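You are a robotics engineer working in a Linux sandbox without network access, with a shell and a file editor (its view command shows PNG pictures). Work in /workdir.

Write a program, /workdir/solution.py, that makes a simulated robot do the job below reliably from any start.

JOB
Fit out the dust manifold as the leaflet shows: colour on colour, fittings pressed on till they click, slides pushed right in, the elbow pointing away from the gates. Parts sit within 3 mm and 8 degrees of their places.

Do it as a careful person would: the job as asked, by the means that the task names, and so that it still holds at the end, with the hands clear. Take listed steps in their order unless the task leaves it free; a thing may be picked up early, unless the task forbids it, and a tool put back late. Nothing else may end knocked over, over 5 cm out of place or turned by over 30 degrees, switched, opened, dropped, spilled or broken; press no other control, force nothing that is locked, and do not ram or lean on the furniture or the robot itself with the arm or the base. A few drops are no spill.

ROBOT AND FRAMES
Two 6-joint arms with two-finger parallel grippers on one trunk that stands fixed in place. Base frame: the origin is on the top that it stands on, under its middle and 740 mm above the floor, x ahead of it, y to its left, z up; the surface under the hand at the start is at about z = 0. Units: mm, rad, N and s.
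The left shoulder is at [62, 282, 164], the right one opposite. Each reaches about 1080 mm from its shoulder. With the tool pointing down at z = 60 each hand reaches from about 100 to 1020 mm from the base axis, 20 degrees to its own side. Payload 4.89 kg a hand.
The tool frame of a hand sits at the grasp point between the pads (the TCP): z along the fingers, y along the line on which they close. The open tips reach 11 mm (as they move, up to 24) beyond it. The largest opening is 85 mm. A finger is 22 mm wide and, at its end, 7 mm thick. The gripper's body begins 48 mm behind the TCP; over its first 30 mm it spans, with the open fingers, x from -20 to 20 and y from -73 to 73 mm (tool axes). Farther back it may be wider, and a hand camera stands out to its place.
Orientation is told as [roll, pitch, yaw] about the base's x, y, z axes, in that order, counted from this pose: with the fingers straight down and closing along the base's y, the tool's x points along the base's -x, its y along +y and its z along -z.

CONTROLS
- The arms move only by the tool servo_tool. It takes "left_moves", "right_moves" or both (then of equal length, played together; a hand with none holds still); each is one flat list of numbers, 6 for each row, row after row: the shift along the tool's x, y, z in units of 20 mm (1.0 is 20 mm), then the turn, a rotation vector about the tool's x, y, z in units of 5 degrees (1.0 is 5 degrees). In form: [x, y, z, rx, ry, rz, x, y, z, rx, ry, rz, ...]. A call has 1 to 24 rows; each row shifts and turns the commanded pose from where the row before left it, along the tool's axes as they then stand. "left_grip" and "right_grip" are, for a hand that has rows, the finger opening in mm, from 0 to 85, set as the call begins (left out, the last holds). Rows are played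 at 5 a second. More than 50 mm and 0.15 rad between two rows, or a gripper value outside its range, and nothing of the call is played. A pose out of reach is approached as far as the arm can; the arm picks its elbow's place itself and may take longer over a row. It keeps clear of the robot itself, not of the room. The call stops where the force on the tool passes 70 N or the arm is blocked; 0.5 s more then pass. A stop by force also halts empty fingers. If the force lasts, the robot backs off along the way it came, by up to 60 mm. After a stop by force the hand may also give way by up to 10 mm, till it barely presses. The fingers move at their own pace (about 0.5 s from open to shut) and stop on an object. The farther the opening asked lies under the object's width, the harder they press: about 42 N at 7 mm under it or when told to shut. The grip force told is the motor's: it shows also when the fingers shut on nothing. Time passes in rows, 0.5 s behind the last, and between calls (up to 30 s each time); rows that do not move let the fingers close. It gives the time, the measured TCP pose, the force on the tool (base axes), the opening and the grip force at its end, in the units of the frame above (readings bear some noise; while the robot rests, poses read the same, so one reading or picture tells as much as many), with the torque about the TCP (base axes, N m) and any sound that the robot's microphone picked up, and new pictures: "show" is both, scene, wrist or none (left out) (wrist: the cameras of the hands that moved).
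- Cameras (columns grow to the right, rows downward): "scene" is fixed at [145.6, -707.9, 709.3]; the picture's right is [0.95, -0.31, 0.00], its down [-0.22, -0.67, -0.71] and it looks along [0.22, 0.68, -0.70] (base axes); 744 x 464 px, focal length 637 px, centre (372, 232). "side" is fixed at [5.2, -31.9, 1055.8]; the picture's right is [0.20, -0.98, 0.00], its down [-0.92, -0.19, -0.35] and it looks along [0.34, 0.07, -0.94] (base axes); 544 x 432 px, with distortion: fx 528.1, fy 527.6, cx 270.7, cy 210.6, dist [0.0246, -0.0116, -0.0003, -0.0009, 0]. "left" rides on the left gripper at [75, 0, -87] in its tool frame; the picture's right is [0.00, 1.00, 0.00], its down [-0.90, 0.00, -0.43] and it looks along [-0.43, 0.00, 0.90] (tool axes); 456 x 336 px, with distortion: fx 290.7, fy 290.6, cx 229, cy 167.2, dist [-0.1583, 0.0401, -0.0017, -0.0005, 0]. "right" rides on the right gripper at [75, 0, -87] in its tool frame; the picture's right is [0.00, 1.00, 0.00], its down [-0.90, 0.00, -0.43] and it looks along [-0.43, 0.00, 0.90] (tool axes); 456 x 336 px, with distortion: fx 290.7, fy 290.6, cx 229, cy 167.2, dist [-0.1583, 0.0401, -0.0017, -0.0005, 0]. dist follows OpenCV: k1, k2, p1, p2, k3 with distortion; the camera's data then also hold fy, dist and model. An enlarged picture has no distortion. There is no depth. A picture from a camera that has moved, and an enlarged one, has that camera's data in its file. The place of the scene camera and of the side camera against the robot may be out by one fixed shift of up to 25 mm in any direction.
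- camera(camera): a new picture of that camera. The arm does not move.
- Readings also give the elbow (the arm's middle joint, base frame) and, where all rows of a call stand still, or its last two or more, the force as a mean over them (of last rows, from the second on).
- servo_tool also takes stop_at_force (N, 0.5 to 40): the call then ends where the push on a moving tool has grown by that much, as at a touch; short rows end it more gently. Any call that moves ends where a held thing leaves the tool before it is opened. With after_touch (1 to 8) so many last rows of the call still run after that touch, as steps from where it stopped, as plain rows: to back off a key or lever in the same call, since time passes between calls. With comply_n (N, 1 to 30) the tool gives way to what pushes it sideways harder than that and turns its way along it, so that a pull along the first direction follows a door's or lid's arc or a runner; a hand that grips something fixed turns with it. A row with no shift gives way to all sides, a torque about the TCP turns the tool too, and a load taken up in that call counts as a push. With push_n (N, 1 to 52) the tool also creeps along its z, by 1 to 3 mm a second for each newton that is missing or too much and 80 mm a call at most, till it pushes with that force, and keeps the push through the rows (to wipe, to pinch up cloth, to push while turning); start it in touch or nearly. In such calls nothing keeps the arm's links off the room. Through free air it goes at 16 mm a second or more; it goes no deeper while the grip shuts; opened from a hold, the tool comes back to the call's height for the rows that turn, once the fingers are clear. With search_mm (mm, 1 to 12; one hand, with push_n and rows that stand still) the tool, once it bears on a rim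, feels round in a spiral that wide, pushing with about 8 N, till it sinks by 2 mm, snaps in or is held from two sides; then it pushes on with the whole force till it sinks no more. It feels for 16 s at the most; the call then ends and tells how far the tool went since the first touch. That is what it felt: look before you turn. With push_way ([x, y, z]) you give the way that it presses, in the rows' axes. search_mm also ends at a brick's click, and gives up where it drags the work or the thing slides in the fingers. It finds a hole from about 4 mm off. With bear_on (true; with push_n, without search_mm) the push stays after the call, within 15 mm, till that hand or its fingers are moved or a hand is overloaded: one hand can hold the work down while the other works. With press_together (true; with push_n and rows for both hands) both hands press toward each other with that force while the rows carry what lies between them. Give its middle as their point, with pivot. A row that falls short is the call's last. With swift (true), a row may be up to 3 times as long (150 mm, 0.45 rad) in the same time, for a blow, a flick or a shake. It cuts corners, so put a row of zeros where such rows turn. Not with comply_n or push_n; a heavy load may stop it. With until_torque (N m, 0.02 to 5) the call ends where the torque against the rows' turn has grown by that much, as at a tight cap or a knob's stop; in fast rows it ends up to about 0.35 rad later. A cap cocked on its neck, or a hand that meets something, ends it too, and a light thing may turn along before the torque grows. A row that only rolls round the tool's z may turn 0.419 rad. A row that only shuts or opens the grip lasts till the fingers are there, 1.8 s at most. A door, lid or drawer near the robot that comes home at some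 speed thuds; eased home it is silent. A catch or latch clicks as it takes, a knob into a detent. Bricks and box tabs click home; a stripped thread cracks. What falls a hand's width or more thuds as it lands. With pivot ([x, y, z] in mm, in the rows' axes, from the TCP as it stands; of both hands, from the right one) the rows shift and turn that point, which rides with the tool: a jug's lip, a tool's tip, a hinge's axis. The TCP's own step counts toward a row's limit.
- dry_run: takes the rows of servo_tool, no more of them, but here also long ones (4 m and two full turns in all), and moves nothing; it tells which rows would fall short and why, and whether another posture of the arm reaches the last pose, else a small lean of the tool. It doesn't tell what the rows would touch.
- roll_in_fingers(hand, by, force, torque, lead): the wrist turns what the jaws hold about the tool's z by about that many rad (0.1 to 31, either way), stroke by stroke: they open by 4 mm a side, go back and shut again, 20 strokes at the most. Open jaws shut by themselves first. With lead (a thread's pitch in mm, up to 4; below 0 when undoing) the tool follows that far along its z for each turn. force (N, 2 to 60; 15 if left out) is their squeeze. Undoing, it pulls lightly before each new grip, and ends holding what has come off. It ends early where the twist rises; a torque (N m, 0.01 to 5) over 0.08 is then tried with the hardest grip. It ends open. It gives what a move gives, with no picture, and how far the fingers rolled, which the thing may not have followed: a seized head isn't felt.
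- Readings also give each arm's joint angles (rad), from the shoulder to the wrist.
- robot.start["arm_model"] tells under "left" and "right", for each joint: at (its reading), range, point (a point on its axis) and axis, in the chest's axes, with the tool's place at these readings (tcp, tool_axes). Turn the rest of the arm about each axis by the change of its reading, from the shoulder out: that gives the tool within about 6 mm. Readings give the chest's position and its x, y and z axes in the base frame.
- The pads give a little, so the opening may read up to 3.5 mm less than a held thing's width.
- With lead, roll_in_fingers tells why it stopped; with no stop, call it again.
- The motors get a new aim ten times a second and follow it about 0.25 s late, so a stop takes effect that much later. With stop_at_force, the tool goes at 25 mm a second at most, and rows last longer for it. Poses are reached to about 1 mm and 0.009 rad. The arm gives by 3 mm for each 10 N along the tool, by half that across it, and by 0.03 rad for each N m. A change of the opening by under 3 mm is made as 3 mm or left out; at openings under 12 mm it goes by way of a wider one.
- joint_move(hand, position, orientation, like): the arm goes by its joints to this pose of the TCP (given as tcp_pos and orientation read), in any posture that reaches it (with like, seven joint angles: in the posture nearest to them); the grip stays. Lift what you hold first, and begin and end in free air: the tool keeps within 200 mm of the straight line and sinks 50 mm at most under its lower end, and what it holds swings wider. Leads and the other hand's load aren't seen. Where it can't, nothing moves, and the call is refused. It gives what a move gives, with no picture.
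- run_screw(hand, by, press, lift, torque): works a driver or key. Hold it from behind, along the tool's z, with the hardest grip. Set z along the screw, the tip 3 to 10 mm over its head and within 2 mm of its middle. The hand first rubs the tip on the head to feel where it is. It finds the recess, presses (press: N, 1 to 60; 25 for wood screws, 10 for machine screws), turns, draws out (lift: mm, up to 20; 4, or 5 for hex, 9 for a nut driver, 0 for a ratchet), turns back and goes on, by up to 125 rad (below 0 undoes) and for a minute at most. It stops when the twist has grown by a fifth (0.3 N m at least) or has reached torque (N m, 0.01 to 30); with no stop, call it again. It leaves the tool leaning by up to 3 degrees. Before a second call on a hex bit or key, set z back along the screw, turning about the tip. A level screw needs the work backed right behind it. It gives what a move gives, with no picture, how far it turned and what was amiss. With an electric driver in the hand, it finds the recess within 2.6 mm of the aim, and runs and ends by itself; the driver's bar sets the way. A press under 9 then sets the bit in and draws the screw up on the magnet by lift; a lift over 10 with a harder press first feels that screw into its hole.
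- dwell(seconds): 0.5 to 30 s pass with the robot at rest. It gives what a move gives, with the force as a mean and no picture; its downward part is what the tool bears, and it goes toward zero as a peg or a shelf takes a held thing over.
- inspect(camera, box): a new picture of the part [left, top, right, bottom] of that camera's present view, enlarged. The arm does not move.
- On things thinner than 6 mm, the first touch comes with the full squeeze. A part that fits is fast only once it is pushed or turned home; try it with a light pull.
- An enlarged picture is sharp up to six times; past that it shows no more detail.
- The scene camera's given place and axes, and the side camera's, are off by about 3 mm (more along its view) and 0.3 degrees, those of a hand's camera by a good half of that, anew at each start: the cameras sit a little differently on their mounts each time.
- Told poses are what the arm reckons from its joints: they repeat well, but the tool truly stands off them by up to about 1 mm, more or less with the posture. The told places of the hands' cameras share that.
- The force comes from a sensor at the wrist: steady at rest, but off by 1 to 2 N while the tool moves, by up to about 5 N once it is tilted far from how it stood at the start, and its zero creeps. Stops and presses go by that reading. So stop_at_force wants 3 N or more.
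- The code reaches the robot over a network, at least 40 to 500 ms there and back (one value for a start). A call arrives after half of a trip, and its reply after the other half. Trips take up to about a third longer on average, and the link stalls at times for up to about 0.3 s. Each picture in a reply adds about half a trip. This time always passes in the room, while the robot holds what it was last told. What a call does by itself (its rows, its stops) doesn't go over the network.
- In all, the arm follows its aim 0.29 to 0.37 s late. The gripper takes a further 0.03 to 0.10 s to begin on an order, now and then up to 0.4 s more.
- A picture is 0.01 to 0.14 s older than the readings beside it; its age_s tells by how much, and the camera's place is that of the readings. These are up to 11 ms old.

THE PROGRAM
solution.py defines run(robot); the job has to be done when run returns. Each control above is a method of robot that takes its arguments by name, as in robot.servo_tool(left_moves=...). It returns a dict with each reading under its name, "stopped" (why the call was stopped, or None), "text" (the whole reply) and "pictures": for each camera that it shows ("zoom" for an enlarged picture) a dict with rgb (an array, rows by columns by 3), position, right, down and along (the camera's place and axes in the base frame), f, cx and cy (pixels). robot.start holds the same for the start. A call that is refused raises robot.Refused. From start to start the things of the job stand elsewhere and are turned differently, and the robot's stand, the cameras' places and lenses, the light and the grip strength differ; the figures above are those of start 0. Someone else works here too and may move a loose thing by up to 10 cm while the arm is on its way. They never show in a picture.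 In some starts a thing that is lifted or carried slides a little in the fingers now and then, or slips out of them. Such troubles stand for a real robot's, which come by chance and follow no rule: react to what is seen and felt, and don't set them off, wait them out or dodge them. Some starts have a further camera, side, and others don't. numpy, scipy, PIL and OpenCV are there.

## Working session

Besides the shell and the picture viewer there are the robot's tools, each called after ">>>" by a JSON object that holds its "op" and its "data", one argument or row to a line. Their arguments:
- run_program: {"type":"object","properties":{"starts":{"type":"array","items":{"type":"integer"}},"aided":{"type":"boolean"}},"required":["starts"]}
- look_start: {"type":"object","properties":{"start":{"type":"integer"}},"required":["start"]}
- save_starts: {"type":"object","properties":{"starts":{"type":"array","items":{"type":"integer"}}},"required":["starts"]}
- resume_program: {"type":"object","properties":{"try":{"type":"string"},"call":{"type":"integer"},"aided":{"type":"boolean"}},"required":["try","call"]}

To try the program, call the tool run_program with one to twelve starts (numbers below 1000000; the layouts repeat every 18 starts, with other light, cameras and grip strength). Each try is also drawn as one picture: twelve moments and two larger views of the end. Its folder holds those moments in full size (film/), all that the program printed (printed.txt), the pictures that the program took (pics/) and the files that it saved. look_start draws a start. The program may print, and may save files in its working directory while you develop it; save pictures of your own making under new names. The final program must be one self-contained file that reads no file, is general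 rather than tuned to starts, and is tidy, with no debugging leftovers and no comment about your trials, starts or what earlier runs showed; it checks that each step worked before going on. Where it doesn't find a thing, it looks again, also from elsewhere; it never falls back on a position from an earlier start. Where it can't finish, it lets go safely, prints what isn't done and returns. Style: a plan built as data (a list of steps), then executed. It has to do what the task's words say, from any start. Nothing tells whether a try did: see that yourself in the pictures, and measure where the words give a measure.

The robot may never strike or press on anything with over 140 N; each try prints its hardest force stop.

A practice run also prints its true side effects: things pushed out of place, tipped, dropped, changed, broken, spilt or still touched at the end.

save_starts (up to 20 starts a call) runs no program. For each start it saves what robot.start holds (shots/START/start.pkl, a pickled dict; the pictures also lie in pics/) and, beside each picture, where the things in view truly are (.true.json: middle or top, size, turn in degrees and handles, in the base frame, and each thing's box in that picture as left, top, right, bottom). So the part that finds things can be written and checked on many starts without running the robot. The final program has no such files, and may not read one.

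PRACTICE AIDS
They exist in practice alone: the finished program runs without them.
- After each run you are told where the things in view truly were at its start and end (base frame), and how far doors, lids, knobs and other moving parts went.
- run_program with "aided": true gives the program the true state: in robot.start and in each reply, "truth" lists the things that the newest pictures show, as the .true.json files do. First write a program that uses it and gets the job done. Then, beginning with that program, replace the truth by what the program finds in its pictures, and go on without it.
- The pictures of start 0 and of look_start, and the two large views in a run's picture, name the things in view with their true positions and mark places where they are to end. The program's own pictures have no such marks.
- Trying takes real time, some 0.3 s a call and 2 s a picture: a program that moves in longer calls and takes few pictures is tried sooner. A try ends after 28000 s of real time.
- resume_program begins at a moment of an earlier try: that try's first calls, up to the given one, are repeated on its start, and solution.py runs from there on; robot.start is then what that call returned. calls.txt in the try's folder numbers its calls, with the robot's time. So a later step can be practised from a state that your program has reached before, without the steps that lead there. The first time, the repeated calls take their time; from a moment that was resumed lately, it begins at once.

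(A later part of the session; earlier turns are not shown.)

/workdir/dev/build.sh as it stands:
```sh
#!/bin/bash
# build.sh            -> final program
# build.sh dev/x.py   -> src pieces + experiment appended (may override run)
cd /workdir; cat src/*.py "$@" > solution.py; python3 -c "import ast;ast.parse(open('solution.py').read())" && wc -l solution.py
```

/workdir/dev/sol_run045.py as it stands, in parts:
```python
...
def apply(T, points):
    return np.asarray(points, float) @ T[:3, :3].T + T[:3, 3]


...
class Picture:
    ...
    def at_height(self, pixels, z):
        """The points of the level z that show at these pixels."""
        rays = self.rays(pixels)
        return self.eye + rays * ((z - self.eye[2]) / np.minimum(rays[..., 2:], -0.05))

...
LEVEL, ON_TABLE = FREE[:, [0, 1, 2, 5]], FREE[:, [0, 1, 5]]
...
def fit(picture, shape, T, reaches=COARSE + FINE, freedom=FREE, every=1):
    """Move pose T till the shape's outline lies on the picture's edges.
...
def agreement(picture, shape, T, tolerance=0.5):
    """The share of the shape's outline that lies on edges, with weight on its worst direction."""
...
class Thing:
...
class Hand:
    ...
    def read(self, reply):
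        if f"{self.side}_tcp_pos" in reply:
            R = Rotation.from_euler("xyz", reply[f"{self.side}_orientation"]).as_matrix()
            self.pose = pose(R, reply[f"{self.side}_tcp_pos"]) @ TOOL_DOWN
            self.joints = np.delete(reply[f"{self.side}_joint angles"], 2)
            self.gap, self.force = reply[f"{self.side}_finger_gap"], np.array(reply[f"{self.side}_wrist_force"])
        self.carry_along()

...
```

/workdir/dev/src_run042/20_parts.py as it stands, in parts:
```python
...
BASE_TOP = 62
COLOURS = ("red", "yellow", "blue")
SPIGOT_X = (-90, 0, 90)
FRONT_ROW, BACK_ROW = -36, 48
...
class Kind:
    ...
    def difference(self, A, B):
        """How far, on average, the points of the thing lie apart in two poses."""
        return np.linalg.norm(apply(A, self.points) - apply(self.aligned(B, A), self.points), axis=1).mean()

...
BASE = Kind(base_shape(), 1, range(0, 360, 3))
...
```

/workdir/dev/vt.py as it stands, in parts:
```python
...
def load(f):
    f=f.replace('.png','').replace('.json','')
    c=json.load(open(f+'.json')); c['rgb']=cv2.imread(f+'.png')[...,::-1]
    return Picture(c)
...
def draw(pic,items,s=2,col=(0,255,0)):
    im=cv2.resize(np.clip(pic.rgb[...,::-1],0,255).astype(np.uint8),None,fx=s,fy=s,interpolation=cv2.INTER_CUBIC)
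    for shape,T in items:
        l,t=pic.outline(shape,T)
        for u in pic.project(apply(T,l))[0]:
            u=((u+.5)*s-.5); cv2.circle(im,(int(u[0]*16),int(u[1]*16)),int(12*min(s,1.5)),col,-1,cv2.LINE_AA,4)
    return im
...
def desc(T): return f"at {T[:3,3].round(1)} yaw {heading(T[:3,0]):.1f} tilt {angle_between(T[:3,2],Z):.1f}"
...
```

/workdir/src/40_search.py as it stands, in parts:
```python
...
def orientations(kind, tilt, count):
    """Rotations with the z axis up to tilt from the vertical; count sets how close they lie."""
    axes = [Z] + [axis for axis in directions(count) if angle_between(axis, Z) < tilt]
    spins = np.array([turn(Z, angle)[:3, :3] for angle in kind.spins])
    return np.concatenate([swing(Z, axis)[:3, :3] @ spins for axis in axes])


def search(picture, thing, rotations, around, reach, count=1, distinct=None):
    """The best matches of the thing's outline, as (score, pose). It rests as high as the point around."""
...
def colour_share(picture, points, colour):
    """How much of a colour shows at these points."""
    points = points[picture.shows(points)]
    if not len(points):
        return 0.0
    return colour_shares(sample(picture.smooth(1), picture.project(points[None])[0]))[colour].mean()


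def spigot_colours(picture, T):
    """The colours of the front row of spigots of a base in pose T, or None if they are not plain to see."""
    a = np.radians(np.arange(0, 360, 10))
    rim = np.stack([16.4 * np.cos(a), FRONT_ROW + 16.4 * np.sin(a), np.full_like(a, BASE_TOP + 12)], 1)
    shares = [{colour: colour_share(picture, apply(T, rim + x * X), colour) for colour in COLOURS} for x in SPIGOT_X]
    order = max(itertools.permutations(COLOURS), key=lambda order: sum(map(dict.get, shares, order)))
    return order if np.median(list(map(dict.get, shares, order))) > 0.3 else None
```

View /workdir/tmp/m250.png

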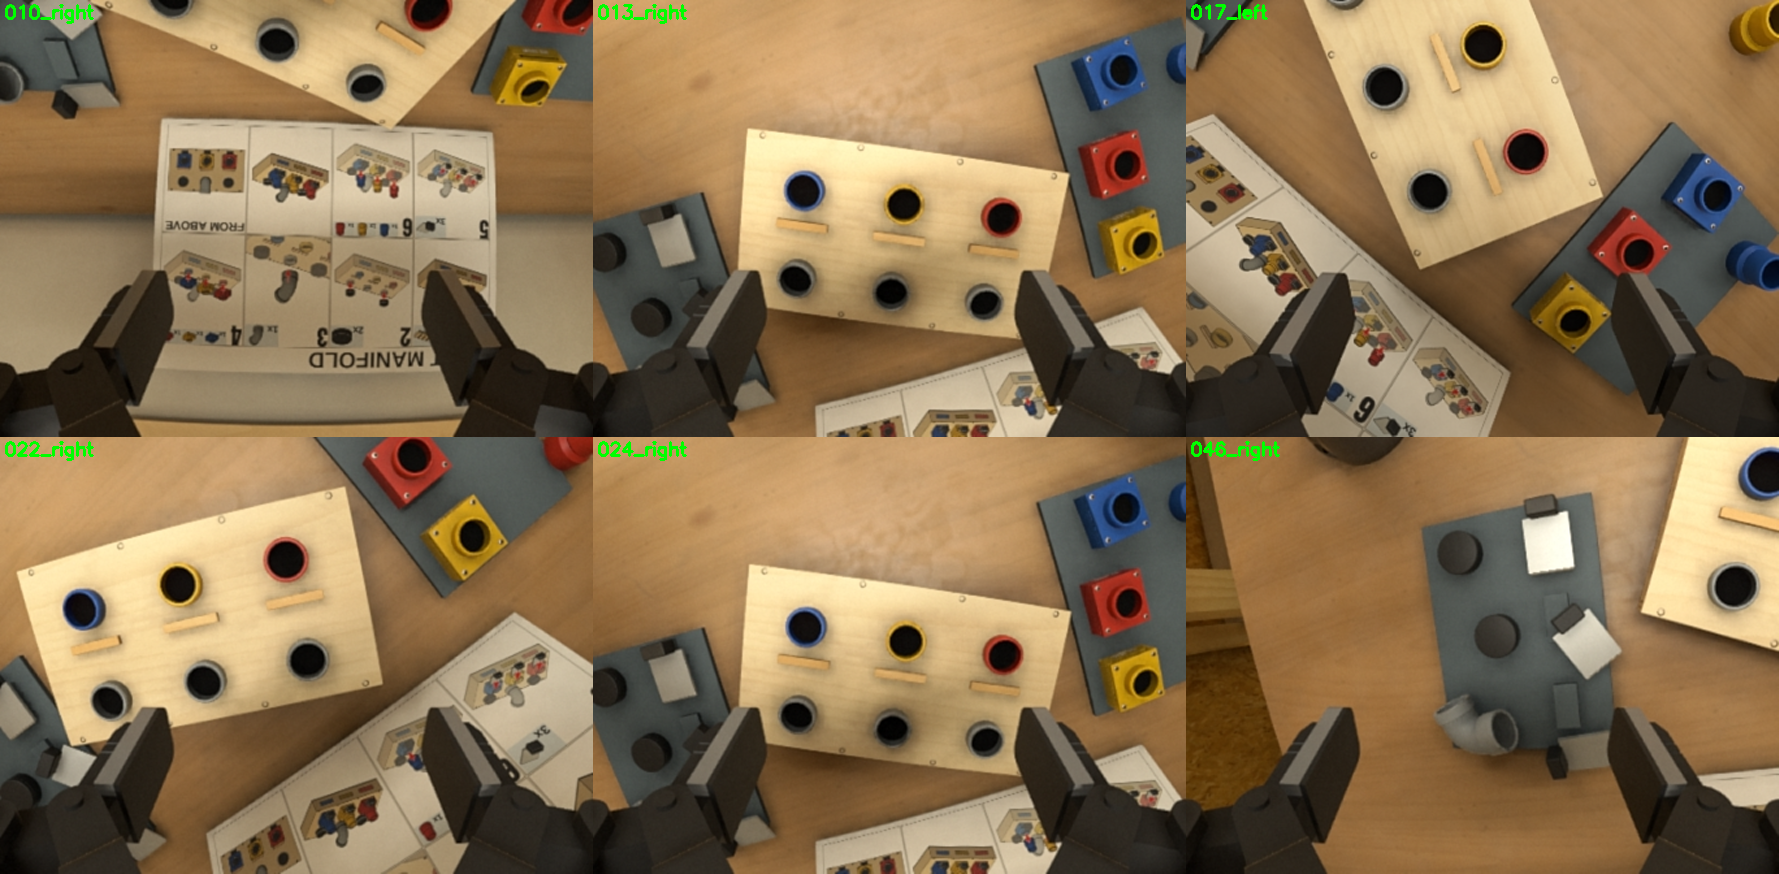

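```bash
cd /workdir; export OMP_NUM_THREADS=1 OPENBLAS_NUM_THREADS=1; cat src/40_search.py | sed -n 1,120p; cat dev/log.py | head -80; ls dev
```

```text
# ======================================================================================
# Searching a picture for a thing
# ======================================================================================

def colour_shares(rgb):
    """How much each pixel is of each colour, from 0 to 1."""
    r, g, b = np.moveaxis(np.log(rgb + 4), -1, 0)
    warm, green = r - b, g - (r + b) / 2
    shares = {"red": np.clip(-green / 0.15 - 0.7, 0, 1) * (warm > 0.3),
              "yellow": np.clip(green / 0.15 - 1.5, 0, 1),
              "blue": np.clip(-warm / 0.25 - 1.3, 0, 1)}
    shares["any"], shares["board"] = np.ones_like(r), np.clip((0.25 - warm) / 0.15, 0, 1)
    shares["grey"] = np.clip(1 - sum(shares[colour] for colour in COLOURS), 0, 1) * np.clip((0.75 - warm) / 0.3, 0, 1)
    return shares


BINS = 8   # of edge directions


def edge_maps(picture, grid, pitch, colour):
    """The picture laid on a level grid: one map for each edge direction, and one of the colour."""
    pixels, depths = picture.project(grid)
    image = sample(picture.smooth(0.7 * pitch * picture.f / np.median(depths)), pixels)
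    seen = picture.shows(grid)
    seen &= np.isinf(cv2.remap(picture.screen, *np.moveaxis(np.float32(pixels), -1, 0), cv2.INTER_NEAREST))
    scale = 8 * (cv2.blur(image.mean(2), (7, 7)) + 30)[..., None]
    dx, dy = (cv2.Sobel(image, cv2.CV_32F, *order) / scale for order in ((1, 0), (0, 1)))
    double = np.sum((dx + 1j * dy) ** 2, 2)
    strength = np.abs(double) / (np.abs(double) + 0.035 ** 2) * cv2.erode(np.uint8(seen), np.ones((3, 3)))
    maps = []
    for k in range(BINS):
        facing = np.cos(np.angle(double) - 2 * np.pi * k / BINS)
        along = np.float32(strength * np.maximum(-facing, 0) ** 2)
        maps.append(cv2.GaussianBlur(cv2.dilate(along, np.ones((3, 3))), (0, 0), 1.0))
    maps = np.where(seen, np.maximum(maps - 0.4 * np.mean(maps, 0), 0), 0.12)
    return np.uint8(255 * maps[:, ::2, ::2]), np.float32(colour_shares(image)[colour] * seen)[::2, ::2]


def orientations(kind, tilt, count):
    """Rotations with the z axis up to tilt from the vertical; count sets how close they lie."""
    axes = [Z] + [axis for axis in directions(count) if angle_between(axis, Z) < tilt]
    spins = np.array([turn(Z, angle)[:3, :3] for angle in kind.spins])
    return np.concatenate([swing(Z, axis)[:3, :3] @ spins for axis in axes])


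def search(picture, thing, rotations, around, reach, count=1, distinct=None):
    """The best matches of the thing's outline, as (score, pose). It rests as high as the point around."""
    kind, side = thing.kind, 16
    small = kind.radius < 100
    pitch = 1.0 if small else 2.5
    heights = around[2] - np.min(rotations[:, 2] @ (kind.points - kind.middle).T, 1)
    level, tiles = np.median(heights), int(np.ceil(reach / (side * pitch)))
    border = int(0.8 * kind.radius / pitch)
    steps = (np.arange(2 * (tiles * side + 2 * border)) - tiles * side - 2 * border) * pitch
    grid = np.stack(np.broadcast_arrays(around[0] + steps, around[1] + steps[:, None], level), -1)
    maps, colour = edge_maps(picture, grid, pitch, thing.colour)
    colour = np.minimum(cv2.GaussianBlur(colour, (0, 0), 0.2 * kind.radius / pitch) / 0.5, 1)
    windows = np.lib.stride_tricks.sliding_window_view(maps, (side, side), (1, 2))
    found = []
    for row, column in itertools.product(border + side * np.arange(tiles), repeat=2):
        tint = colour[row:row + side, column:column + side]
        if tint.max() < 0.5:
            continue
        middles = grid[2 * row + side, 2 * column + side] + (heights - level)[:, None] * Z
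        views = np.argmax(np.einsum("ni,nij->nj", picture.eye - middles, rotations) @ VIEWS.T, 1)
        local = np.array([kind.template(view) for view in views])
        points = (local[..., :3] - kind.middle) @ rotations.transpose(0, 2, 1) + middles[:, None] - picture.eye
        ends = points + local[..., 3:] @ rotations.transpose(0, 2, 1)
        points, ends = (picture.eye[:2] + p[..., :2] * (level - picture.eye[2]) / np.minimum(p[..., 2:], -20)
                        for p in (points, ends))
        bins = np.round(np.arctan2(*(ends - points).T[::-1]).T / np.pi * BINS).astype(int) % BINS
        cells = np.round((points - grid[0, 0, :2]) / (2 * pitch) - side / 2).astype(int)
        cells = np.clip(cells, 0, windows.shape[1] - 1)
        scores = windows[bins, cells[..., 1], cells[..., 0]].sum(1, dtype=np.uint16) * (tint / 255 / local.shape[1])
        scores = scores.reshape(len(rotations), -1)
        for k in np.argsort(-scores.max(1))[:60]:
            v, u = divmod(scores[k].argmax(), side)
            middle = middles[k] + 2 * pitch * np.array([u - side / 2, v - side / 2, 0])
            found.append((scores[k].max(), pose(rotations[k], middle) @ shift(-kind.middle)))
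    best = []
    for score, T in sorted(found, key=lambda match: -match[0]):
        if len(best) < count and all(distinct(T, other) for _, other in best):
            best.append((score, T))
    return best


def rest_gap(world, thing, T):
    """How far a thing in pose T would float over the table and the other things; below 0, sink in."""
    return world.things_distance(apply(T, thing.kind.points), (thing,)).min()


def pallor(picture, kind, T):
    """How much a match is too pale for a cap. One on its side has the outline of any block, but it is black."""
    if kind is not CAP or abs(T[2, 2]) > 0.75:
        return 0.0
    inner, outer = (np.median(sample(picture.smooth(1), picture.project(apply(T, kind.middle + points[None]))[0]))
                    for points in (8 * directions(30), 38 * directions(60)))
    return 2 * max(0, inner / (outer + 1) - 0.75)


def evidence(picture, kind, T):
    """How well a thing in pose T explains the picture."""
    in_sight = min(1, picture.shows(apply(T, kind.points)).mean() / 0.75)
    unexplained = max(0, clutter(picture, kind.shape, T) - (0.25 if kind is GATE else 0.15))
    return in_sight * agreement(picture, kind.shape, T) - unexplained - pallor(picture, kind, T)


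def merit(world, picture, thing, T):
    """The evidence for a loose thing in pose T, less how unlikely that pose is. Its neighbours may have moved."""
    kind, gap = thing.kind, rest_gap(world, thing, T)
    loose = [other for other in world.known((world.base,)) if other is thing or not other.host]
    sunk = max(-world.things_distance(apply(T, kind.points), loose).min(), min(-gap, 8))
    leaning = np.interp(tilt_of(T), [0, 15, 26, 40], [0, 0.045, 0.045, 0.1]) * (kind is not ELBOW)
    return evidence(picture, kind, T) - leaning - 0.02 * max(0, sunk - 3, gap - (20 if kind is SLIDE else 12))


def recognise(world, picture, thing, around):
    """The pose, resting near a point, that explains the picture best, as (merit, pose)."""


# ---------------- dev logging wrapper ----------------
import sys, traceback, time, re, pickle
_run = run
class Spy:
    def __init__(s, robot):
        s.robot, s.start, s.Refused, s.n, s.pics, s.truth = robot, robot.start, robot.Refused, 0, 0, {}
    def __getattr__(s, name):
        def call(**k):
            s.n += 1
            if s.n > 2200: raise RuntimeError('call budget')
            try: r = getattr(s.robot, name)(**k)
            except s.Refused as e:
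                print(f"   #{s.n} {name} REFUSED {e}"); raise
            if 'truth' in r: s.last_truth = r['truth']
            if name in ('camera', 'inspect'):
                s.pics += 1; print(f"   #{s.n} pic{s.pics} {name} {k} {r.get(k['camera']+'_tcp_pos','')}"); return r
            h = 'left' if 'left_moves' in k or k.get('hand') == 'left' else 'right'
            a = {x: (len(v) // 6 if 'moves' in x else np.round(v, 2).tolist()) for x, v in k.items()}
            notes = [l[:230] for l in r['text'].split('\n') if not re.match(r'(t|left_\w+|right_\w+|left_joint angles|right_joint angles|chest \w+):', l) and 'joints allow' not in l and 'mean force' not in l and l.strip()]
            print(f"   #{s.n} t{r['t']} {a} -> {r[h+'_tcp_pos']} {r[h+'_orientation']} F{r[h+'_wrist_force']} gap {r[h+'_finger_gap']} {notes or ''}".replace("'", ""))
            return r
        return call
np.set_printoptions(suppress=True)
def heading(v): return np.degrees(np.arctan2(v[1], v[0]))
def desc(T): return f"{T[:3,3].round(1)} yaw {heading(T[:3,0]):.1f} tilt {tilt_of(T):.1f}"
def traced(f, show):
    def g(*a, **k):
        t = time.process_time(); r = f(*a, **k); m = show(r, *a, **k)
        if m: print(f" > {f.__name__}: {m} ({time.process_time()-t:.1f}s)")
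        return r
    return g
refit = traced(refit, lambda r, p, t, *a, **k: f"{t.name} {r[0]:.2f} {desc(r[1])} moved {(r[1]-t.pose)[:3,3].round(1)} {apart(r[1],t.pose)[1]:.1f}deg")
recognise = traced(recognise, lambda r, w, p, t, *a: f"{t.name} {r[0]:.2f} {desc(r[1]) if r[1] is not None else ''}")
choose_grasp = traced(choose_grasp, lambda r, *a: f"{r[1].name} {r[0].hand.side} pitch {r[2].pitch:.0f} w {r[2].width} cost {r[0].cost:.0f} {desc(r[2].pose)}")
plan_meeting = traced(plan_meeting, lambda r, *a: f"{desc(r[0])} pitch {r[1].pitch:.0f}" if r else 'none')
calibrate = traced(calibrate, lambda r, w, h: f"{h.side} {h.camera_forward:.1f}")
check_place = traced(check_place, lambda r, w, s, h, l: f"{s.part.name} proud {s.part.proud} {(s.part.seat-s.seat)[:3,3].round(1)}")
press_home = traced(press_home, lambda r, w, p: p.name)
_co = carry_out
def carry_out(world, step, *a):
    print("== STEP", step.name); sys.stdout.flush()
    pickle.dump({n: (t.pose, t.host and t.host.name, t.seat, t.front_known) for n, t in world.things.items()} | {'colours': world.spigot_colours, 'forward': [h.camera_forward for h in world.hands]}, open(f'state_{world.robot.n}.pkl', 'wb'))
    return _co(world, step, *a)
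def run(robot):
    out = sys.stdout; sys.stdout = open('log.txt', 'w', buffering=1)
    try: _run(Spy(robot))
    except Exception: traceback.print_exc(file=sys.stdout)
    sys.stdout.flush()
    lines = [l for l in open('log.txt') if not l.startswith((' ', '=='))]
    print(''.join(l[:90].rstrip() + '\n' for l in lines)[-400:], file=out)
b1.py
b2.py
brief.sh
build.sh
bundle.py
c1.py
c2.py
c3.py
c4.py
c5.py
c6.py
d1.py
d2.py
d3.py
d4.py
d5.py
d6.py
e1.py
e10.py
e11.py
e12.py
e13.py
e2.py
e3.py
e4.py
e9.py
f1.py
f2.py
f3.py
f4.py
f5.py
f6.py
f7.py
fake.py
h1.py
h2.py
h3.py
h4.py
k1.py
k10.py
k11.py
k12.py
k2.py
k3.py
k4.py
k5.py
k6.py
k7.py
k8.py
k9.py
log.py
m1.py
m2.py
m3.py
m4.py
m5.py
m6.py
m7.py
m8.py
mk215.py
p1.py
p2.py
p3.py
r1.py
r2.py
r3.py
res.sh
resume.py
resume2.py
s1.py
s2.py
s3.py
s4.py
s5.py
s6.py
s7.py
show.sh
sol_run015.py
sol_run019.py
sol_run023.py
sol_run027.py
sol_run028.py
sol_run037.py
sol_run038.py
sol_run045.py
src_run015
src_run042
sub.py
t1.py
t2.py
tri.py
tumble.py
v1.py
vt.py
weak.py
xlib.py
```

```bash
cd /workdir; cat src/70_hand.py; sed -n 1,85p src/60_world.py
```

```text
# ======================================================================================
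# A hand: its moves and its camera
# ======================================================================================

@dataclass(order=True)
class Option:
    """One of several ways that a hand could take, with the posture that the other arm needs for it."""
    cost: float
    index: int
    hand: "Hand" = field(compare=False)
    poses: np.ndarray = field(compare=False)
    rest: np.ndarray = field(compare=False)


class Hand:
    def __init__(self, world, side):
        start = world.robot.start
        self.world, self.side, self.other = world, side, None
        self.arm = Arm(start["arm_model"][side], np.asarray(start["chest position"]))
        self.load, self.grip, self.idle_force = None, None, np.zeros(3)
        self.blocked = []   # postures in which the arm met something
        self.read(start)
        self.lens = start["pictures"][side]
        self.camera = inverse(self.pose) @ Picture(self.lens).camera
        self.camera_forward = 0.0   # how far the camera truly sits ahead of its given place
        near_by = (self.arm.origin * [1, 1, 0] + [370, -134, 260]) * self.arm.mirror
        folded = self.arm.solve(shift(near_by) @ TOOL_DOWN)[0]
        self.rests = [np.r_[-np.radians(pan), folded[1:]] for pan in (55, 100, 145)]

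    def read(self, reply):
        if f"{self.side}_tcp_pos" in reply:
            R = Rotation.from_euler("xyz", reply[f"{self.side}_orientation"]).as_matrix()
            self.pose = pose(R, reply[f"{self.side}_tcp_pos"]) @ TOOL_DOWN
            self.joints = np.delete(reply[f"{self.side}_joint angles"], 2)
            self.gap, self.force = reply[f"{self.side}_finger_gap"], np.array(reply[f"{self.side}_wrist_force"])
        self.carry_along()

    def carry_along(self):
        if self.load:
            self.load.pose = self.pose @ inverse(self.grip.pose)

    @property
    def has_dropped(self):
        return self.load is not None and self.gap < max(self.grip.width - 12, 1.5)

    @property
    def held(self):
        return self.load and (self.load.kind, inverse(self.grip.pose))

    def play(self, poses, gap=None, **manner):
        """Go through these tool poses, one in each row. Gives the last reply."""
        steps = [inverse(a) @ b for a, b in zip([self.pose, *poses], poses)]
        rows = [np.r_[step[:3, 3] / 20, np.degrees(rotvec_of(step)) / 5] for step in steps]
        if gap is not None:
            manner[f"{self.side}_grip"] = float(gap)
        for first in range(0, len(rows), 24):
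            moves = {f"{self.side}_moves": np.round(rows[first:first + 24], 5).ravel().tolist()}
            reply = self.world.call("servo_tool", **moves, **manner)
            if self.has_dropped:
                raise Trouble(f"the {self.load.name} slipped out of the fingers")
            if reply["stopped"]:
                break
        return reply

    def follow(self, poses, gap=None):
        """Play poses in free air, and make sure of the arrival."""
        way, reply = [self.pose, *poses], self.play(poses, gap)
        if "blocked" in (reply["stopped"] or ""):
            self.back_off(way)
        if reply["stopped"] or apart(self.pose, poses[-1])[0] > 6:
            raise Trouble(f"the {self.side} hand did not arrive: {reply['stopped'] or 'it fell short'}")
        self.idle_force = np.clip(self.force, -3, 3)

    def back_off(self, way):
        """Go back a little on a way that is blocked, and keep clear of this posture from now on."""
        self.blocked.append(self.joints)
        reached = np.argmin([np.dot(apart(self.pose, T), (1, 6)) for T in way])
        back = way[:max(reached, 1)][::-1][:3]
        self.play(self.line(back[0]) + back[1:])

    def line(self, T, step=40):
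        distance, angle = apart(self.pose, T)
        count = int(max(distance / step, angle / 7)) + 1
        return [between(self.pose, T, k / count) for k in range(1, count + 1)]

    def travel(self, posture, gap=None):
        if gap is not None and abs(gap - self.gap) > 2:
            self.set_gap(gap)
        corners = self.world.route(self, posture)
        poses = []
        for a, b in zip(corners, corners[1:]):
            T = self.arm.chain(np.linspace(a, b, 41))[0]
            fastest = np.max([apart(*pair) for pair in zip(T, T[1:])], 0) * 40
            count = int(max(fastest[0] / 46, fastest[1] / 7.8, np.abs(b - a).max() / 0.2)) + 1
            poses += list(self.arm.chain(np.linspace(a, b, count + 1)[1:])[0])
        self.follow(poses)

    def set_gap(self, gap):
        self.play([self.pose], gap)

    def push(self, way, force, rows=5, aside=(0, 0, 0), **manner):
        """Creep along a direction till the push, over the force felt in free air, is so strong."""
        force = np.clip(force - self.idle_force @ way, 1, 50)
        poses = [shift(by) @ self.pose for by in np.linspace(0, aside, rows + 1)[1:]]
        self.play(poses, push_n=float(force), push_way=(way @ self.pose[:3, :3]).tolist(), **manner)

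    def let_go(self):
        """Open the fingers and draw them back."""
        opening, self.load = self.grip.opening, None
        self.set_gap(opening)
        self.follow(self.line(approach(self.pose)[0], 20))

    def options(self, ways, gap, held=None, extra=0.0, without=(), rests=None, least=1.5):
        """The ways (n, k, 4, 4: k tool poses each) that the arm can take, the cheapest first."""
        ways, rests = np.asarray(ways), self.other.rests if rests is None else rests
        Q = self.arm.solve(ways).reshape(len(ways), -1, 6)
        reached = np.flatnonzero(np.all(np.abs(Q - Q[:, :1]) < 1, (1, 2)))
        if not len(reached):
            return []
        Q = Q[reached]
        room = self.world.clearance(self, Q.reshape(-1, 6), gap, held, rests, without=without)
        room = room.reshape(len(rests), len(Q), -1).min(2)
        costs = (np.linalg.norm((Q[:, 0] - self.joints) * JOINT_LEVERS, axis=1)
                 + 0.5 * np.linalg.norm((np.array(rests) - self.other.joints) * JOINT_LEVERS, axis=1)[:, None]
                 + np.broadcast_to(extra, len(ways))[reached] + 12 * np.maximum(12 - room, 0) ** 2)
        costs[room < least] = np.inf
        return sorted(Option(costs[r, k], index, self, ways[index], rests[r])
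                      for k, (index, r) in enumerate(zip(reached, costs.argmin(0))) if np.isfinite(costs[r, k]))

    def begin(self, option, gap=None):
        """Get the other arm out of the way, and go to the first pose of the way."""
        if np.abs(self.other.joints - option.rest).max() > 0.05:
            if self.world.clearance(self.other, option.rest, self.other.gap).min() < FREE_AIR:
                self.travel(self.rests[0])
            self.other.travel(option.rest)
        self.travel(self.arm.solve(option.poses[0])[0], gap)

    def body(self, posture=None):
        """Centres and radii of the balls of the whole arm."""
        T, links = self.arm.chain(self.joints if posture is None else posture)
        centres, radii, _ = self.arm.link_balls(links)
        gripper = gripper_balls(self.gap)
        tool = placed(T if posture is not None else self.pose[None], gripper)
        return np.vstack([centres[0], tool[0]]), np.concatenate([radii, gripper[:, 3]])

    def look(self, subject=None, point=None, radius=None):
        """A picture of a thing: the whole view, or an enlarged one that reaches so far around a point."""
        if point is None:
            shot = self.world.call("camera", camera=self.side)["pictures"][self.side]
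        else:
            lens, seen = self.lens, apply(inverse(self.pose @ self.camera), point)
            matrix = np.array([[lens["f"], 0, lens["cx"]], [0, lens.get("fy", lens["f"]), lens["cy"]], [0, 0, 1.0]])
            pixel = cv2.projectPoints(seen[None], np.zeros(3), np.zeros(3), matrix,
                                      np.array(lens.get("dist", np.zeros(5)), float))[0].ravel()
            size = np.array(lens["rgb"].shape[1::-1])
            half = size / 2 * np.clip(2 * lens["f"] * radius / max(seen[2], 1) / size[1], 1 / 6, 0.98)
            middle = np.clip(pixel, half, size - half)
            box = np.round(np.r_[middle - half, middle + half]).astype(int).tolist()
            shot = self.world.call("inspect", camera=self.side, box=box)["pictures"]["zoom"]
        picture = Picture(shot, self.camera_forward)
        self.pose = picture.camera @ shift(0, 0, -self.camera_forward) @ inverse(self.camera)   # the settled pose
        self.carry_along()
        picture.mark_robot(*map(np.concatenate, zip(self.body(), self.other.body())))
        picture.screen_with(self.world.known((subject,)), 0 if point is None else floor_under(point))
        return picture

    def viewpoints(self, point, distance):
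        """Tool poses from which the camera has the point in the part of its view above the fingers."""
        sight = apply(self.camera, distance * unit([0, -0.13, 1]))
        return np.array([shift(point) @ turn(Z, yaw) @ turn(Y, pitch) @ turn(X, roll) @ TOOL_DOWN @ shift(-sight)
                         for yaw in range(0, 360, 20) for pitch in (-30, -15, 0, 15) for roll in (-20, 0, 20)])


def floor_under(point):
    """The height up to which things cannot hide this point: the base or gate that it is over lies behind it."""
    return max([0] + [top for top in (BASE_TOP + 3, BASE_TOP + 42) if point[2] > top + 2])


def from_side(side):
    """A wish for take_view: to look from this direction."""
    return lambda eyes: 4000 * (1 - eyes @ unit(side))


def take_view(world, point, distance, wish, subject=None, hands=None):
    """Bring a hand's camera to where it sees the point, and give that hand.

    wish(directions from the point to the eye) gives a further cost for each viewpoint.
    """
    options = []
    for hand in hands or world.hands:
        if not hand.load:
            poses = np.concatenate([hand.viewpoints(point, share * distance) for share in (1, 0.8)])
            eyes = (poses @ hand.camera)[:, :3, 3]
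            extra = 4 * (distance - np.linalg.norm(eyes - point, axis=1)) + wish(unit(eyes - point))
            options += hand.options(poses[:, None], hand.gap, extra=extra, least=FREE_AIR)
    for option in sorted(options):
        hand = option.hand
        eye = (option.poses[0] @ hand.camera)[:3, 3]
        sight = point + np.linspace(0.2, 0.8, 12)[:, None] * (eye - point)
        own, other = hand.body(hand.arm.solve(option.poses[0])), hand.other.body(option.rest)
        links = sum(Arm.BALLS[:5])
        centres, radii = np.vstack([own[0][:links], other[0]]), np.concatenate([own[1][:links], other[1]])
        if (min((cdist(sight, centres) - radii).min(), world.furniture_distance(sight).min()) > 20
                and world.things_distance(sight, (subject,)).min() > 10):
            hand.begin(option)
            return hand
    raise Trouble("no hand gets a view of the place")


# ======================================================================================
# What is known of the room, and ways through it
# ======================================================================================

class Trouble(Exception):
    """Something did not go as planned; another try may help."""


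class Stuck(Exception):
    """The job cannot be finished."""


@dataclass(eq=False)
class Thing:
    name: str
    kind: Kind
    colour: str
    tumbled: bool = False         # whether it may lie any way up
    pose: np.ndarray = None       # None while its place is not known
    last_pose: np.ndarray = None  # where it was when it went missing
    front_known: bool = False     # of a gate: whether its pose tells on which side the slot is
    host: "Thing" = None          # what it is fitted to
    seat: np.ndarray = None       # its pose in the host's frame
    proud: bool = False           # whether it is in its place, but not yet right home

    @property
    def middle(self):
        return apply(self.pose, self.kind.middle)

    def distance(self, points):
        return self.kind.shape.distance(apply(inverse(self.pose), points), filled=True)


def unseen_leaflet_distance(points):
    """Distance to all the room that the leaflet may take up, as long as it has not been found."""
    return np.maximum(box_distance(points, (420, -360, -50), (900, 320, 265)),
                      (points - 420 * X) @ unit([-np.sqrt(3), 0, 1]))


JOINT_LEVERS = np.array([600, 500, 400, 330, 330, 330])   # mm of way that a radian counts for
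ARM_MARGINS = np.array([22, 22, 48, 38] + [22] * 5)       # what each link keeps from the other arm
FREE_AIR = 15                                             # clearance for fast moves


class World:
    def __init__(self, robot, things):
        self.robot, self.things = robot, {thing.name: thing for thing in things}
        self.left, self.right = self.hands = [Hand(self, side) for side in ("left", "right")]
        self.left.other, self.right.other = self.right, self.left
        self.random = np.random.default_rng(0)
        self.base, self.spigot_colours = self.things["base"], None
        self.handled = None      # the part from which a snap or a pop would come
        self.failed_grips = []   # tool poses at which no hold was got
        self.overviews = []      # pictures of the table

    def call(self, control, **arguments):
        try:
            reply = getattr(self.robot, control)(**arguments)
        except self.robot.Refused as refusal:
            raise Trouble(f"{control} was refused: {refusal}") from None
        heard = " ".join(line for line in reply["text"].splitlines() if line.startswith("heard"))
        if self.handled and ("snap" in heard or "pop" in heard):
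            self.handled.proud = heard.rfind("pop") > heard.rfind("snap")
        for hand in self.hands:
            hand.read(reply)
        return reply

    def known(self, without=()):
        return [thing for thing in self.things.values() if thing.pose is not None and thing not in without]

    def relocate(self, thing, T):
        """Note a new pose; what is fitted to the thing goes along."""
        thing.pose = T
        for part in self.things.values():
            if part.host is thing:
                self.relocate(part, None if T is None else T @ part.seat)

    def lose(self, thing):
        """Note that a thing's place is no longer known."""
        thing.last_pose, thing.tumbled = thing.pose, thing.kind is not BASE
        thing.host, thing.front_known, thing.proud = None, False, False
        self.relocate(thing, None)
```

```bash
cd /workdir; export OMP_NUM_THREADS=1 OPENBLAS_NUM_THREADS=1; cat > dev/n1.py <<'E'
exec(open('/workdir/dev/vt.py').read())
p=load('runs/047_start250/pics/013_right')
class W: pass
base=Thing("base",BASE,"any")
centre=p.at_height(p.size*[0.5,0.45],20)[:2]
ims=[]
for s,T0 in search(p,base,orientations(BASE,0,1),np.r_[centre,0],290,6,lambda A,B:BASE.difference(A,B)>15):
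    T=fit(p,BASE.shape,T0,(10,7,5,3,2),ON_TABLE)
    a = np.radians(np.arange(0, 360, 10))
    rim = np.stack([16.4 * np.cos(a), FRONT_ROW + 16.4 * np.sin(a), np.full_like(a, BASE_TOP + 12)], 1)
    shares = [{c: round(float(colour_share(p, apply(T, rim + x * X), c)),2) for c in COLOURS} for x in SPIGOT_X]
    print(round(s,2),desc(T0),'->',desc(T),round(agreement(p,BASE.shape,T,2),2),spigot_colours(p,T),shares)
    ims.append(draw(p,[(BASE.shape,T)],1.3))
cv2.imwrite('tmp/n1.png',np.vstack([np.hstack(ims[:3]),np.hstack(ims[3:6])]))
E
python3 dev/n1.py; sed -n 120,175p src/40_search.py; grep -n "BASE = " -B3 -A6 src/20_parts.py
```

```text
0.68 at [363.  -14.5   0. ] yaw -117.0 tilt 0.0 -> at [364.2 -14.7   0. ] yaw -118.0 tilt 0.0 0.65 None [{'red': 0.43, 'yellow': 0.0, 'blue': 0.0}, {'red': 0.0, 'yellow': 0.3, 'blue': 0.0}, {'red': 0.0, 'yellow': 0.0, 'blue': 0.18}]
0.59 at [368.  -14.5   0. ] yaw 63.0 tilt 0.0 -> at [364.8 -13.8   0. ] yaw 62.0 tilt 0.0 0.34 None [{'red': 0.0, 'yellow': 0.0, 'blue': 0.0}, {'red': 0.0, 'yellow': 0.0, 'blue': 0.0}, {'red': 0.0, 'yellow': 0.0, 'blue': 0.0}]
0.47 at [408.   65.5   0. ] yaw -120.0 tilt 0.0 -> at [406.3  64.5   0. ] yaw -118.1 tilt 0.0 0.46 ('blue', 'red', 'yellow') [{'red': 0.0, 'yellow': 0.26, 'blue': 0.0}, {'red': 0.43, 'yellow': 0.0, 'blue': 0.0}, {'red': 0.0, 'yellow': 0.31, 'blue': 0.0}]
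0.43 at [323.  -94.5   0. ] yaw -117.0 tilt 0.0 -> at [322.1 -93.8   0. ] yaw -117.9 tilt 0.0 0.42 None [{'red': 0.0, 'yellow': 0.31, 'blue': 0.0}, {'red': 0.0, 'yellow': 0.0, 'blue': 0.15}, {'red': 0.0, 'yellow': 0.0, 'blue': 0.0}]
0.42 at [408.   60.5   0. ] yaw 63.0 tilt 0.0 -> at [403.9  60.    0. ] yaw 62.1 tilt 0.0 0.24 None [{'red': 0.0, 'yellow': 0.0, 'blue': 0.0}, {'red': 0.0, 'yellow': 0.0, 'blue': 0.0}, {'red': 0.0, 'yellow': 0.0, 'blue': 0.0}]
0.38 at [288.   20.5   0. ] yaw -117.0 tilt 0.0 -> at [289.7  24.8   0. ] yaw -117.9 tilt 0.0 0.37 None [{'red': 0.0, 'yellow': 0.0, 'blue': 0.0}, {'red': 0.0, 'yellow': 0.0, 'blue': 0.0}, {'red': 0.0, 'yellow': 0.0, 'blue': 0.0}]
    """The pose, resting near a point, that explains the picture best, as (merit, pose)."""
    kind, reach = thing.kind, 32 if thing.kind is ELBOW else 16

    def best_of(poses, count):
        return sorted(((merit(world, picture, thing, T), T) for T in poses), key=lambda match: -match[0])[:count]

    rotations = orientations(kind, 181, 120) if thing.tumbled else orientations(kind, 26, 300)
    matches = search(picture, thing, rotations, around, reach, 12, lambda A, B: kind.difference(A, B) > 5)
    matches += search(picture, thing, orientations(kind, 0, 1), around, reach)
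    poses = [fit(picture, kind.shape, T, (3, 2), LEVEL, every=2) for _, T in matches]
    poses = [T for _, T in best_of([fit(picture, kind.shape, T, (2.5, 1.8, 1.2), every=2) for T in poses], 4)]
    if kind is ELBOW:
        poses += [fit(picture, kind.shape, T @ ELBOW_SWAP, (4, 3, 2), every=2) for T in poses[:2]]
    return (best_of([fit(picture, kind.shape, T, FINE[1:]) for T in poses], 1) or [(0, None)])[0]


def search_leaflet(picture):
    """The pose by the wall in which the sheet is most plainly paler than what lies around it: (score, pose)."""
    paleness = np.log(picture.smooth(1)[..., 2] + 4)
    edges = LEAFLET.shape.edges[::3]
    outward = np.cross(edges[:, 3:6], LEAFLET_FACE[:3, 2])
    places = np.array([shift(x, y, 0) for x in range(400, 600, 5) for y in range(-220, 180, 8)])
    poses = np.concatenate([places @ turn(Z, yaw) for yaw in LEAFLET.spins])
    inner, outer = (placed(poses, edges[:, :3] + side * outward) for side in (-6, 6))
    contrast = sample(paleness, picture.project(inner)[0]) - sample(paleness, picture.project(outer)[0])
    scores = np.mean(np.clip(contrast / 0.2, -1, 1) * (picture.shows(inner) & picture.shows(outer)), 1)
    return scores.max(), fit(picture, LEAFLET.shape, poses[scores.argmax()], (5, 4, 3, 2), ON_TABLE)


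def lettering(picture, T):
    """How strongly letters show on the front face of a gate in pose T; None if that face is not in sight."""
    x, z = np.meshgrid(np.arange(-19, 19.1, 0.5), np.arange(4, 9.1))
    band = apply(T, np.stack([x, np.full_like(x, -28), z], -1))
    if -T[:3, 1] @ unit(picture.eye - band.mean((0, 1))) < 0.22 or picture.shows(band).mean() < 0.95:
        return None
    rows = np.log(sample(picture.smooth(1), picture.project(band)[0]) + 10)
    ripple = np.linalg.norm(cv2.GaussianBlur(rows, (5, 3), 0) - cv2.GaussianBlur(rows, (17, 3), 0), axis=2)
    return np.median(ripple[:, 8:-8].mean(0))


def colour_share(picture, points, colour):
    """How much of a colour shows at these points."""
    points = points[picture.shows(points)]
    if not len(points):
        return 0.0
    return colour_shares(sample(picture.smooth(1), picture.project(points[None])[0]))[colour].mean()


def spigot_colours(picture, T):
    """The colours of the front row of spigots of a base in pose T, or None if they are not plain to see."""
    a = np.radians(np.arange(0, 360, 10))
    rim = np.stack([16.4 * np.cos(a), FRONT_ROW + 16.4 * np.sin(a), np.full_like(a, BASE_TOP + 12)], 1)
    shares = [{colour: colour_share(picture, apply(T, rim + x * X), colour) for colour in COLOURS} for x in SPIGOT_X]
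    order = max(itertools.permutations(COLOURS), key=lambda order: sum(map(dict.get, shares, order)))
    return order if np.median(list(map(dict.get, shares, order))) > 0.3 else None
194-FROM_ABOVE, FROM_ELSEWHERE = (0, 15, -15, 30, -30), (70, -70, 90, -90, 110, -110, 150, -150, 180)
195-PITCHES = FROM_ABOVE + FROM_ELSEWHERE
196-
197:BASE = Kind(base_shape(), 1, range(0, 360, 3))
198-LEAFLET = Kind(leaflet_shape(), 1, np.arange(-100, -79, 1.5))
199-CAP = Kind(cap_shape(), 72, (0,),
200-           grips(shift(0, 0, 9), 44, ALL_ROUND, PITCHES[:-1], 4.5) + grips(shift(0, 0, 6), 44, ALL_ROUND, (180,), 7),
201-           pinches(9 * Z, Z, 18),
202-           presses(18 * Z, 0, ALL_ROUND))
203-CUFF = Kind(cuff_shape(), 72, (0,),
```

View /workdir/tmp/n1.png

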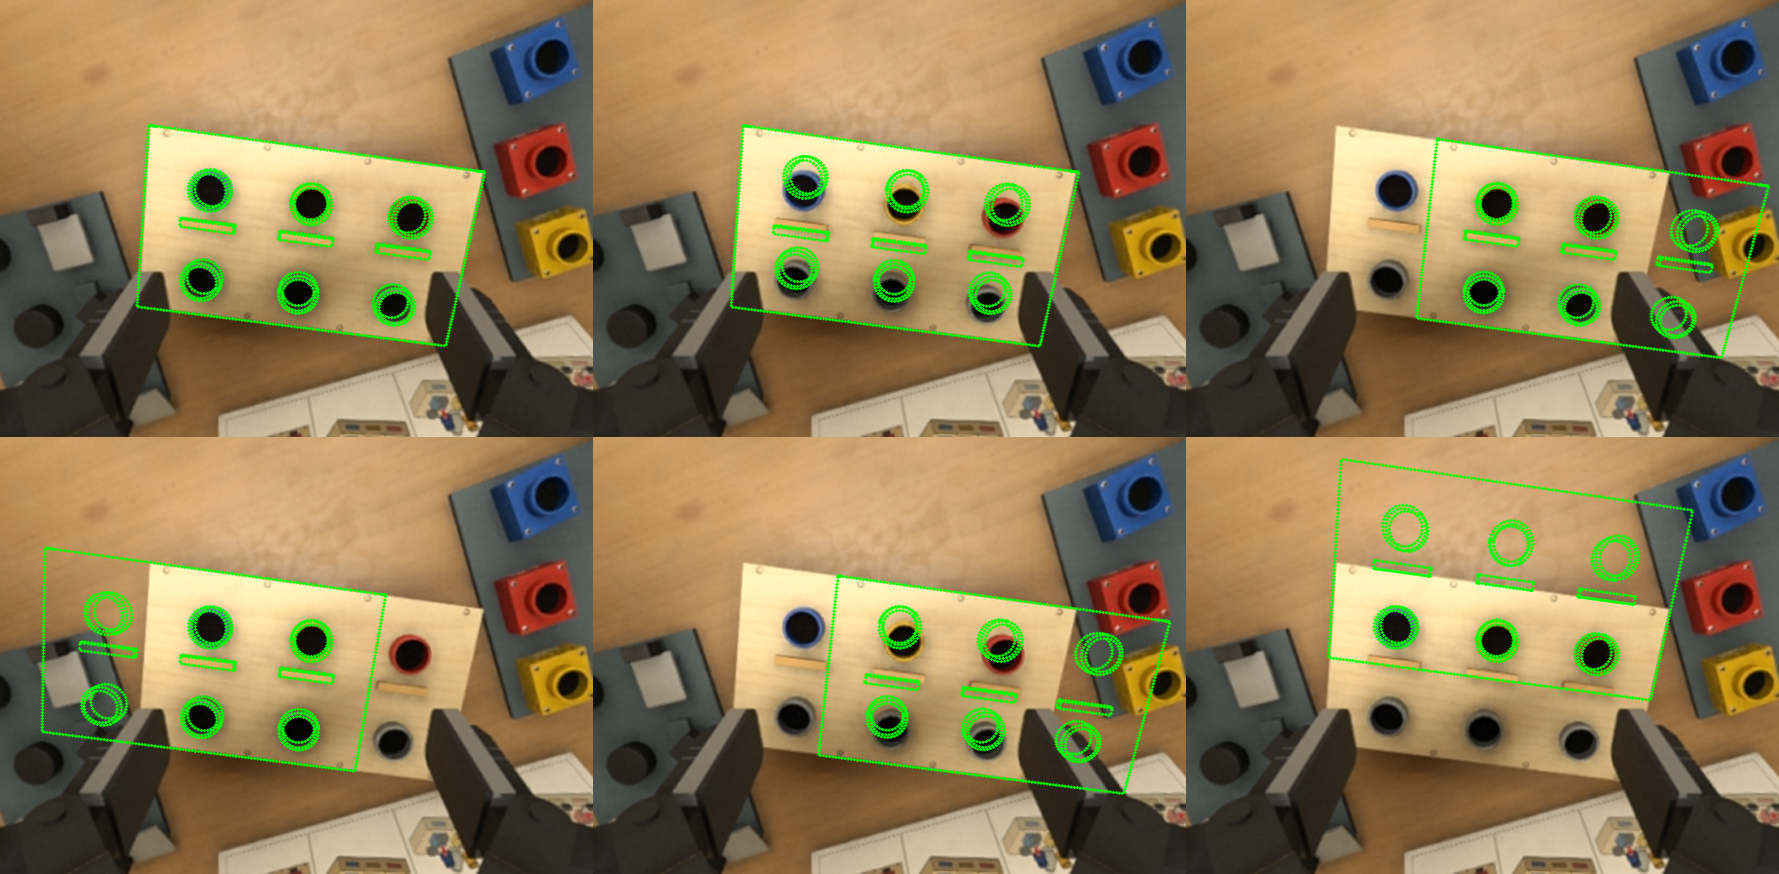

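```bash
cd /workdir; cp -r src dev/src_run047; dev/build.sh dev/log.py
```

```text
2140 solution.py
```

>>> {"op": "run_program", "data": {
  "starts": [243,249,250],
  "aided": false
}}

```text
start 243: the program ran to its end; ended at 641 s after 395 calls; force stops 0; side effects: none; picture: runs/048_start243/film.png
truly, at the start (base frame, mm): manifold base middle [261.0, -48.0, 37.0], turned 164.0 degrees; gate slide middle [178.0, -298.0, 29.0], turned 76.0 degrees; gate slide middle [295.0, -230.0, 12.0], turned 40.0 degrees; gate slide middle [362.0, -315.0, 29.0], turned -94.0 degrees; red blast gate middle [275.0, 175.0, 29.0], turned -90.0 degrees; red hose cuff middle [415.0, 280.0, 30.0], turned -98.0 degrees; yellow blast gate middle [401.0, 140.0, 27.0], turned -160.0 degrees; yellow hose cuff middle [129.0, 288.0, 29.0], turned 52.0 degrees; blue blast gate middle [187.0, 175.0, 29.0], turned -90.0 degrees; blue hose cuff middle [275.0, 265.0, 34.0], turned -90.0 degrees; outlet elbow middle [359.0, -389.0, 29.0], turned 45.0 degrees; blanking cap middle [180.0, -392.0, 18.0], turned -94.0 degrees; blanking cap middle [268.0, -398.0, 18.0], turned -94.0 degrees; leaflet middle [545.0, -70.0, 133.0], turned -90.0 degrees; slide board middle [271.0, -353.0, 9.0], turned -94.0 degrees; gate board middle [275.0, 220.0, 5.0], turned -90.0 degrees
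truly, at the end (base frame, mm): manifold base middle [261.0, -49.0, 37.0], turned 164.0 degrees; gate slide middle [273.0, -4.0, 90.0], turned 164.0 degrees; gate slide middle [360.0, -29.0, 90.0], turned 164.0 degrees; gate slide middle [187.0, 20.0, 90.0], turned 165.0 degrees; red blast gate middle [357.0, -39.0, 82.0], turned 164.0 degrees; red hose cuff middle [357.0, -39.0, 114.0], turned -163.0 degrees; yellow blast gate middle [271.0, -14.0, 82.0], turned 164.0 degrees; yellow hose cuff middle [271.0, -14.0, 114.0], turned -4.0 degrees; blue blast gate middle [184.0, 10.0, 82.0], turned 164.0 degrees; blue hose cuff middle [184.0, 10.0, 114.0], turned -120.0 degrees; outlet elbow middle [246.0, -105.0, 96.0], turned 167.0 degrees; blanking cap middle [161.0, -71.0, 71.0], turned -116.0 degrees; blanking cap middle [334.0, -120.0, 71.0], turned -125.0 degrees; slide board middle [274.0, -352.0, 9.0], turned -94.0 degrees
blue gate: the blue gate is not where it was

start 249: the program ran to its end; ended at 749 s after 377 calls; force stops 0; side effects: none; picture: runs/048_start249/film.png
truly, at the start (base frame, mm): manifold base middle [304.0, -85.0, 37.0], turned -77.0 degrees; gate slide middle [187.0, -315.0, 29.0], turned -90.0 degrees; gate slide middle [275.0, -315.0, 29.0], turned -90.0 degrees; gate slide middle [363.0, -315.0, 29.0], turned -90.0 degrees; red blast gate middle [274.0, 188.0, 29.0], turned 32.0 degrees; red hose cuff middle [348.0, 282.0, 34.0], turned 145.0 degrees; yellow blast gate middle [396.0, 175.0, 29.0], turned 161.0 degrees; blue blast gate middle [173.0, 148.0, 29.0], turned -178.0 degrees; blue hose cuff middle [275.0, 265.0, 34.0], turned -90.0 degrees; outlet elbow middle [439.0, -448.0, 25.0],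 turned 4.0 degrees; blanking cap middle [229.0, -386.0, 18.0], turned -53.0 degrees; blanking cap middle [316.0, -401.0, 18.0], turned 170.0 degrees; leaflet middle [542.0, -123.0, 133.0], turned -92.0 degrees; gate board middle [275.0, 220.0, 5.0], turned -90.0 degrees; slide board middle [275.0, -360.0, 9.0], turned -90.0 degrees
truly, at the end (base frame, mm): manifold base middle [304.0, -84.0, 37.0], turned -77.0 degrees; gate slide middle [279.0, -182.0, 90.0], turned -77.0 degrees; gate slide middle [240.0, -7.0, 90.0], turned -78.0 degrees; gate slide middle [259.0, -95.0, 90.0], turned -77.0 degrees; red blast gate middle [250.0, -4.0, 82.0], turned -78.0 degrees; red hose cuff middle [250.0, -4.0, 114.0], turned 92.0 degrees; yellow blast gate middle [269.0, -92.0, 82.0], turned -77.0 degrees; yellow hose cuff middle [269.0, -92.0, 114.0], turned -45.0 degrees; blue blast gate middle [289.0, -180.0, 82.0], turned -77.0 degrees; blue hose cuff middle [289.0, -180.0, 114.0], turned -122.0 degrees; outlet elbow middle [361.0, -72.0, 96.0], turned -78.0 degrees; blanking cap middle [371.0, -162.0, 71.0], turned -21.0 degrees; blanking cap middle [332.0, 14.0, 71.0], turned 166.0 degrees; slide board middle [275.0, -360.0, 9.0], turned -90.0 degrees
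left cap: the cap 2 is not where it was

start 250: the program ran to its end; ended at 736 s after 413 calls; force stops 0; side effects: none; picture: runs/048_start250/film.png
truly, at the start (base frame, mm): manifold base middle [364.0, -15.0, 37.0], turned -118.0 degrees; gate slide middle [283.0, -252.0, 29.0], turned -97.0 degrees; gate slide middle [385.0, -239.0, 26.0], turned -63.0 degrees; gate slide middle [503.0, -267.0, 19.0], turned 3.0 degrees; red blast gate middle [375.0, 225.0, 29.0], turned -90.0 degrees; red hose cuff middle [461.0, 379.0, 30.0], turned -17.0 degrees; yellow blast gate middle [463.0, 225.0, 29.0], turned -90.0 degrees; yellow hose cuff middle [124.0, 185.0, 25.0], turned -51.0 degrees; blue blast gate middle [285.0, 247.0, 29.0], turned 95.0 degrees; blue hose cuff middle [300.0, 346.0, 34.0], turned 85.0 degrees; outlet elbow middle [453.0, -367.0, 30.0], turned -55.0 degrees; blanking cap middle [273.0, -341.0, 18.0], turned -97.0 degrees; blanking cap middle [363.0, -324.0, 18.0], turned 101.0 degrees; leaflet middle [648.0, 18.0, 133.0], turned -93.0 degrees; slide board middle [365.0, -307.0, 9.0], turned -97.0 degrees; gate board middle [375.0, 270.0, 5.0], turned -90.0 degrees
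truly, at the end (base frame, mm): manifold base middle [364.0, -15.0, 37.0], turned -118.0 degrees; gate slide middle [281.0, -72.0, 90.0], turned -118.0 degrees; gate slide middle [366.0, 87.0, 90.0], turned -118.0 degrees; gate slide middle [323.0, 7.0, 90.0], turned -118.0 degrees; red blast gate middle [374.0, 81.0, 82.0], turned -118.0 degrees; red hose cuff middle [374.0, 81.0, 114.0], turned 62.0 degrees; yellow blast gate middle [332.0, 2.0, 82.0], turned -118.0 degrees; yellow hose cuff middle [332.0, 2.0, 114.0], turned -92.0 degrees; blue blast gate middle [290.0, -77.0, 82.0], turned -118.0 degrees; blue hose cuff middle [290.0, -77.0, 114.0], turned 54.0 degrees; outlet elbow middle [415.0, -42.0, 96.0], turned -118.0 degrees; blanking cap middle [364.0, -117.0, 71.0], turned -55.0 degrees; blanking cap middle [449.0, 42.0, 71.0], turned 116.0 degrees; slide board middle [365.0, -307.0, 9.0], turned -97.0 degrees
```

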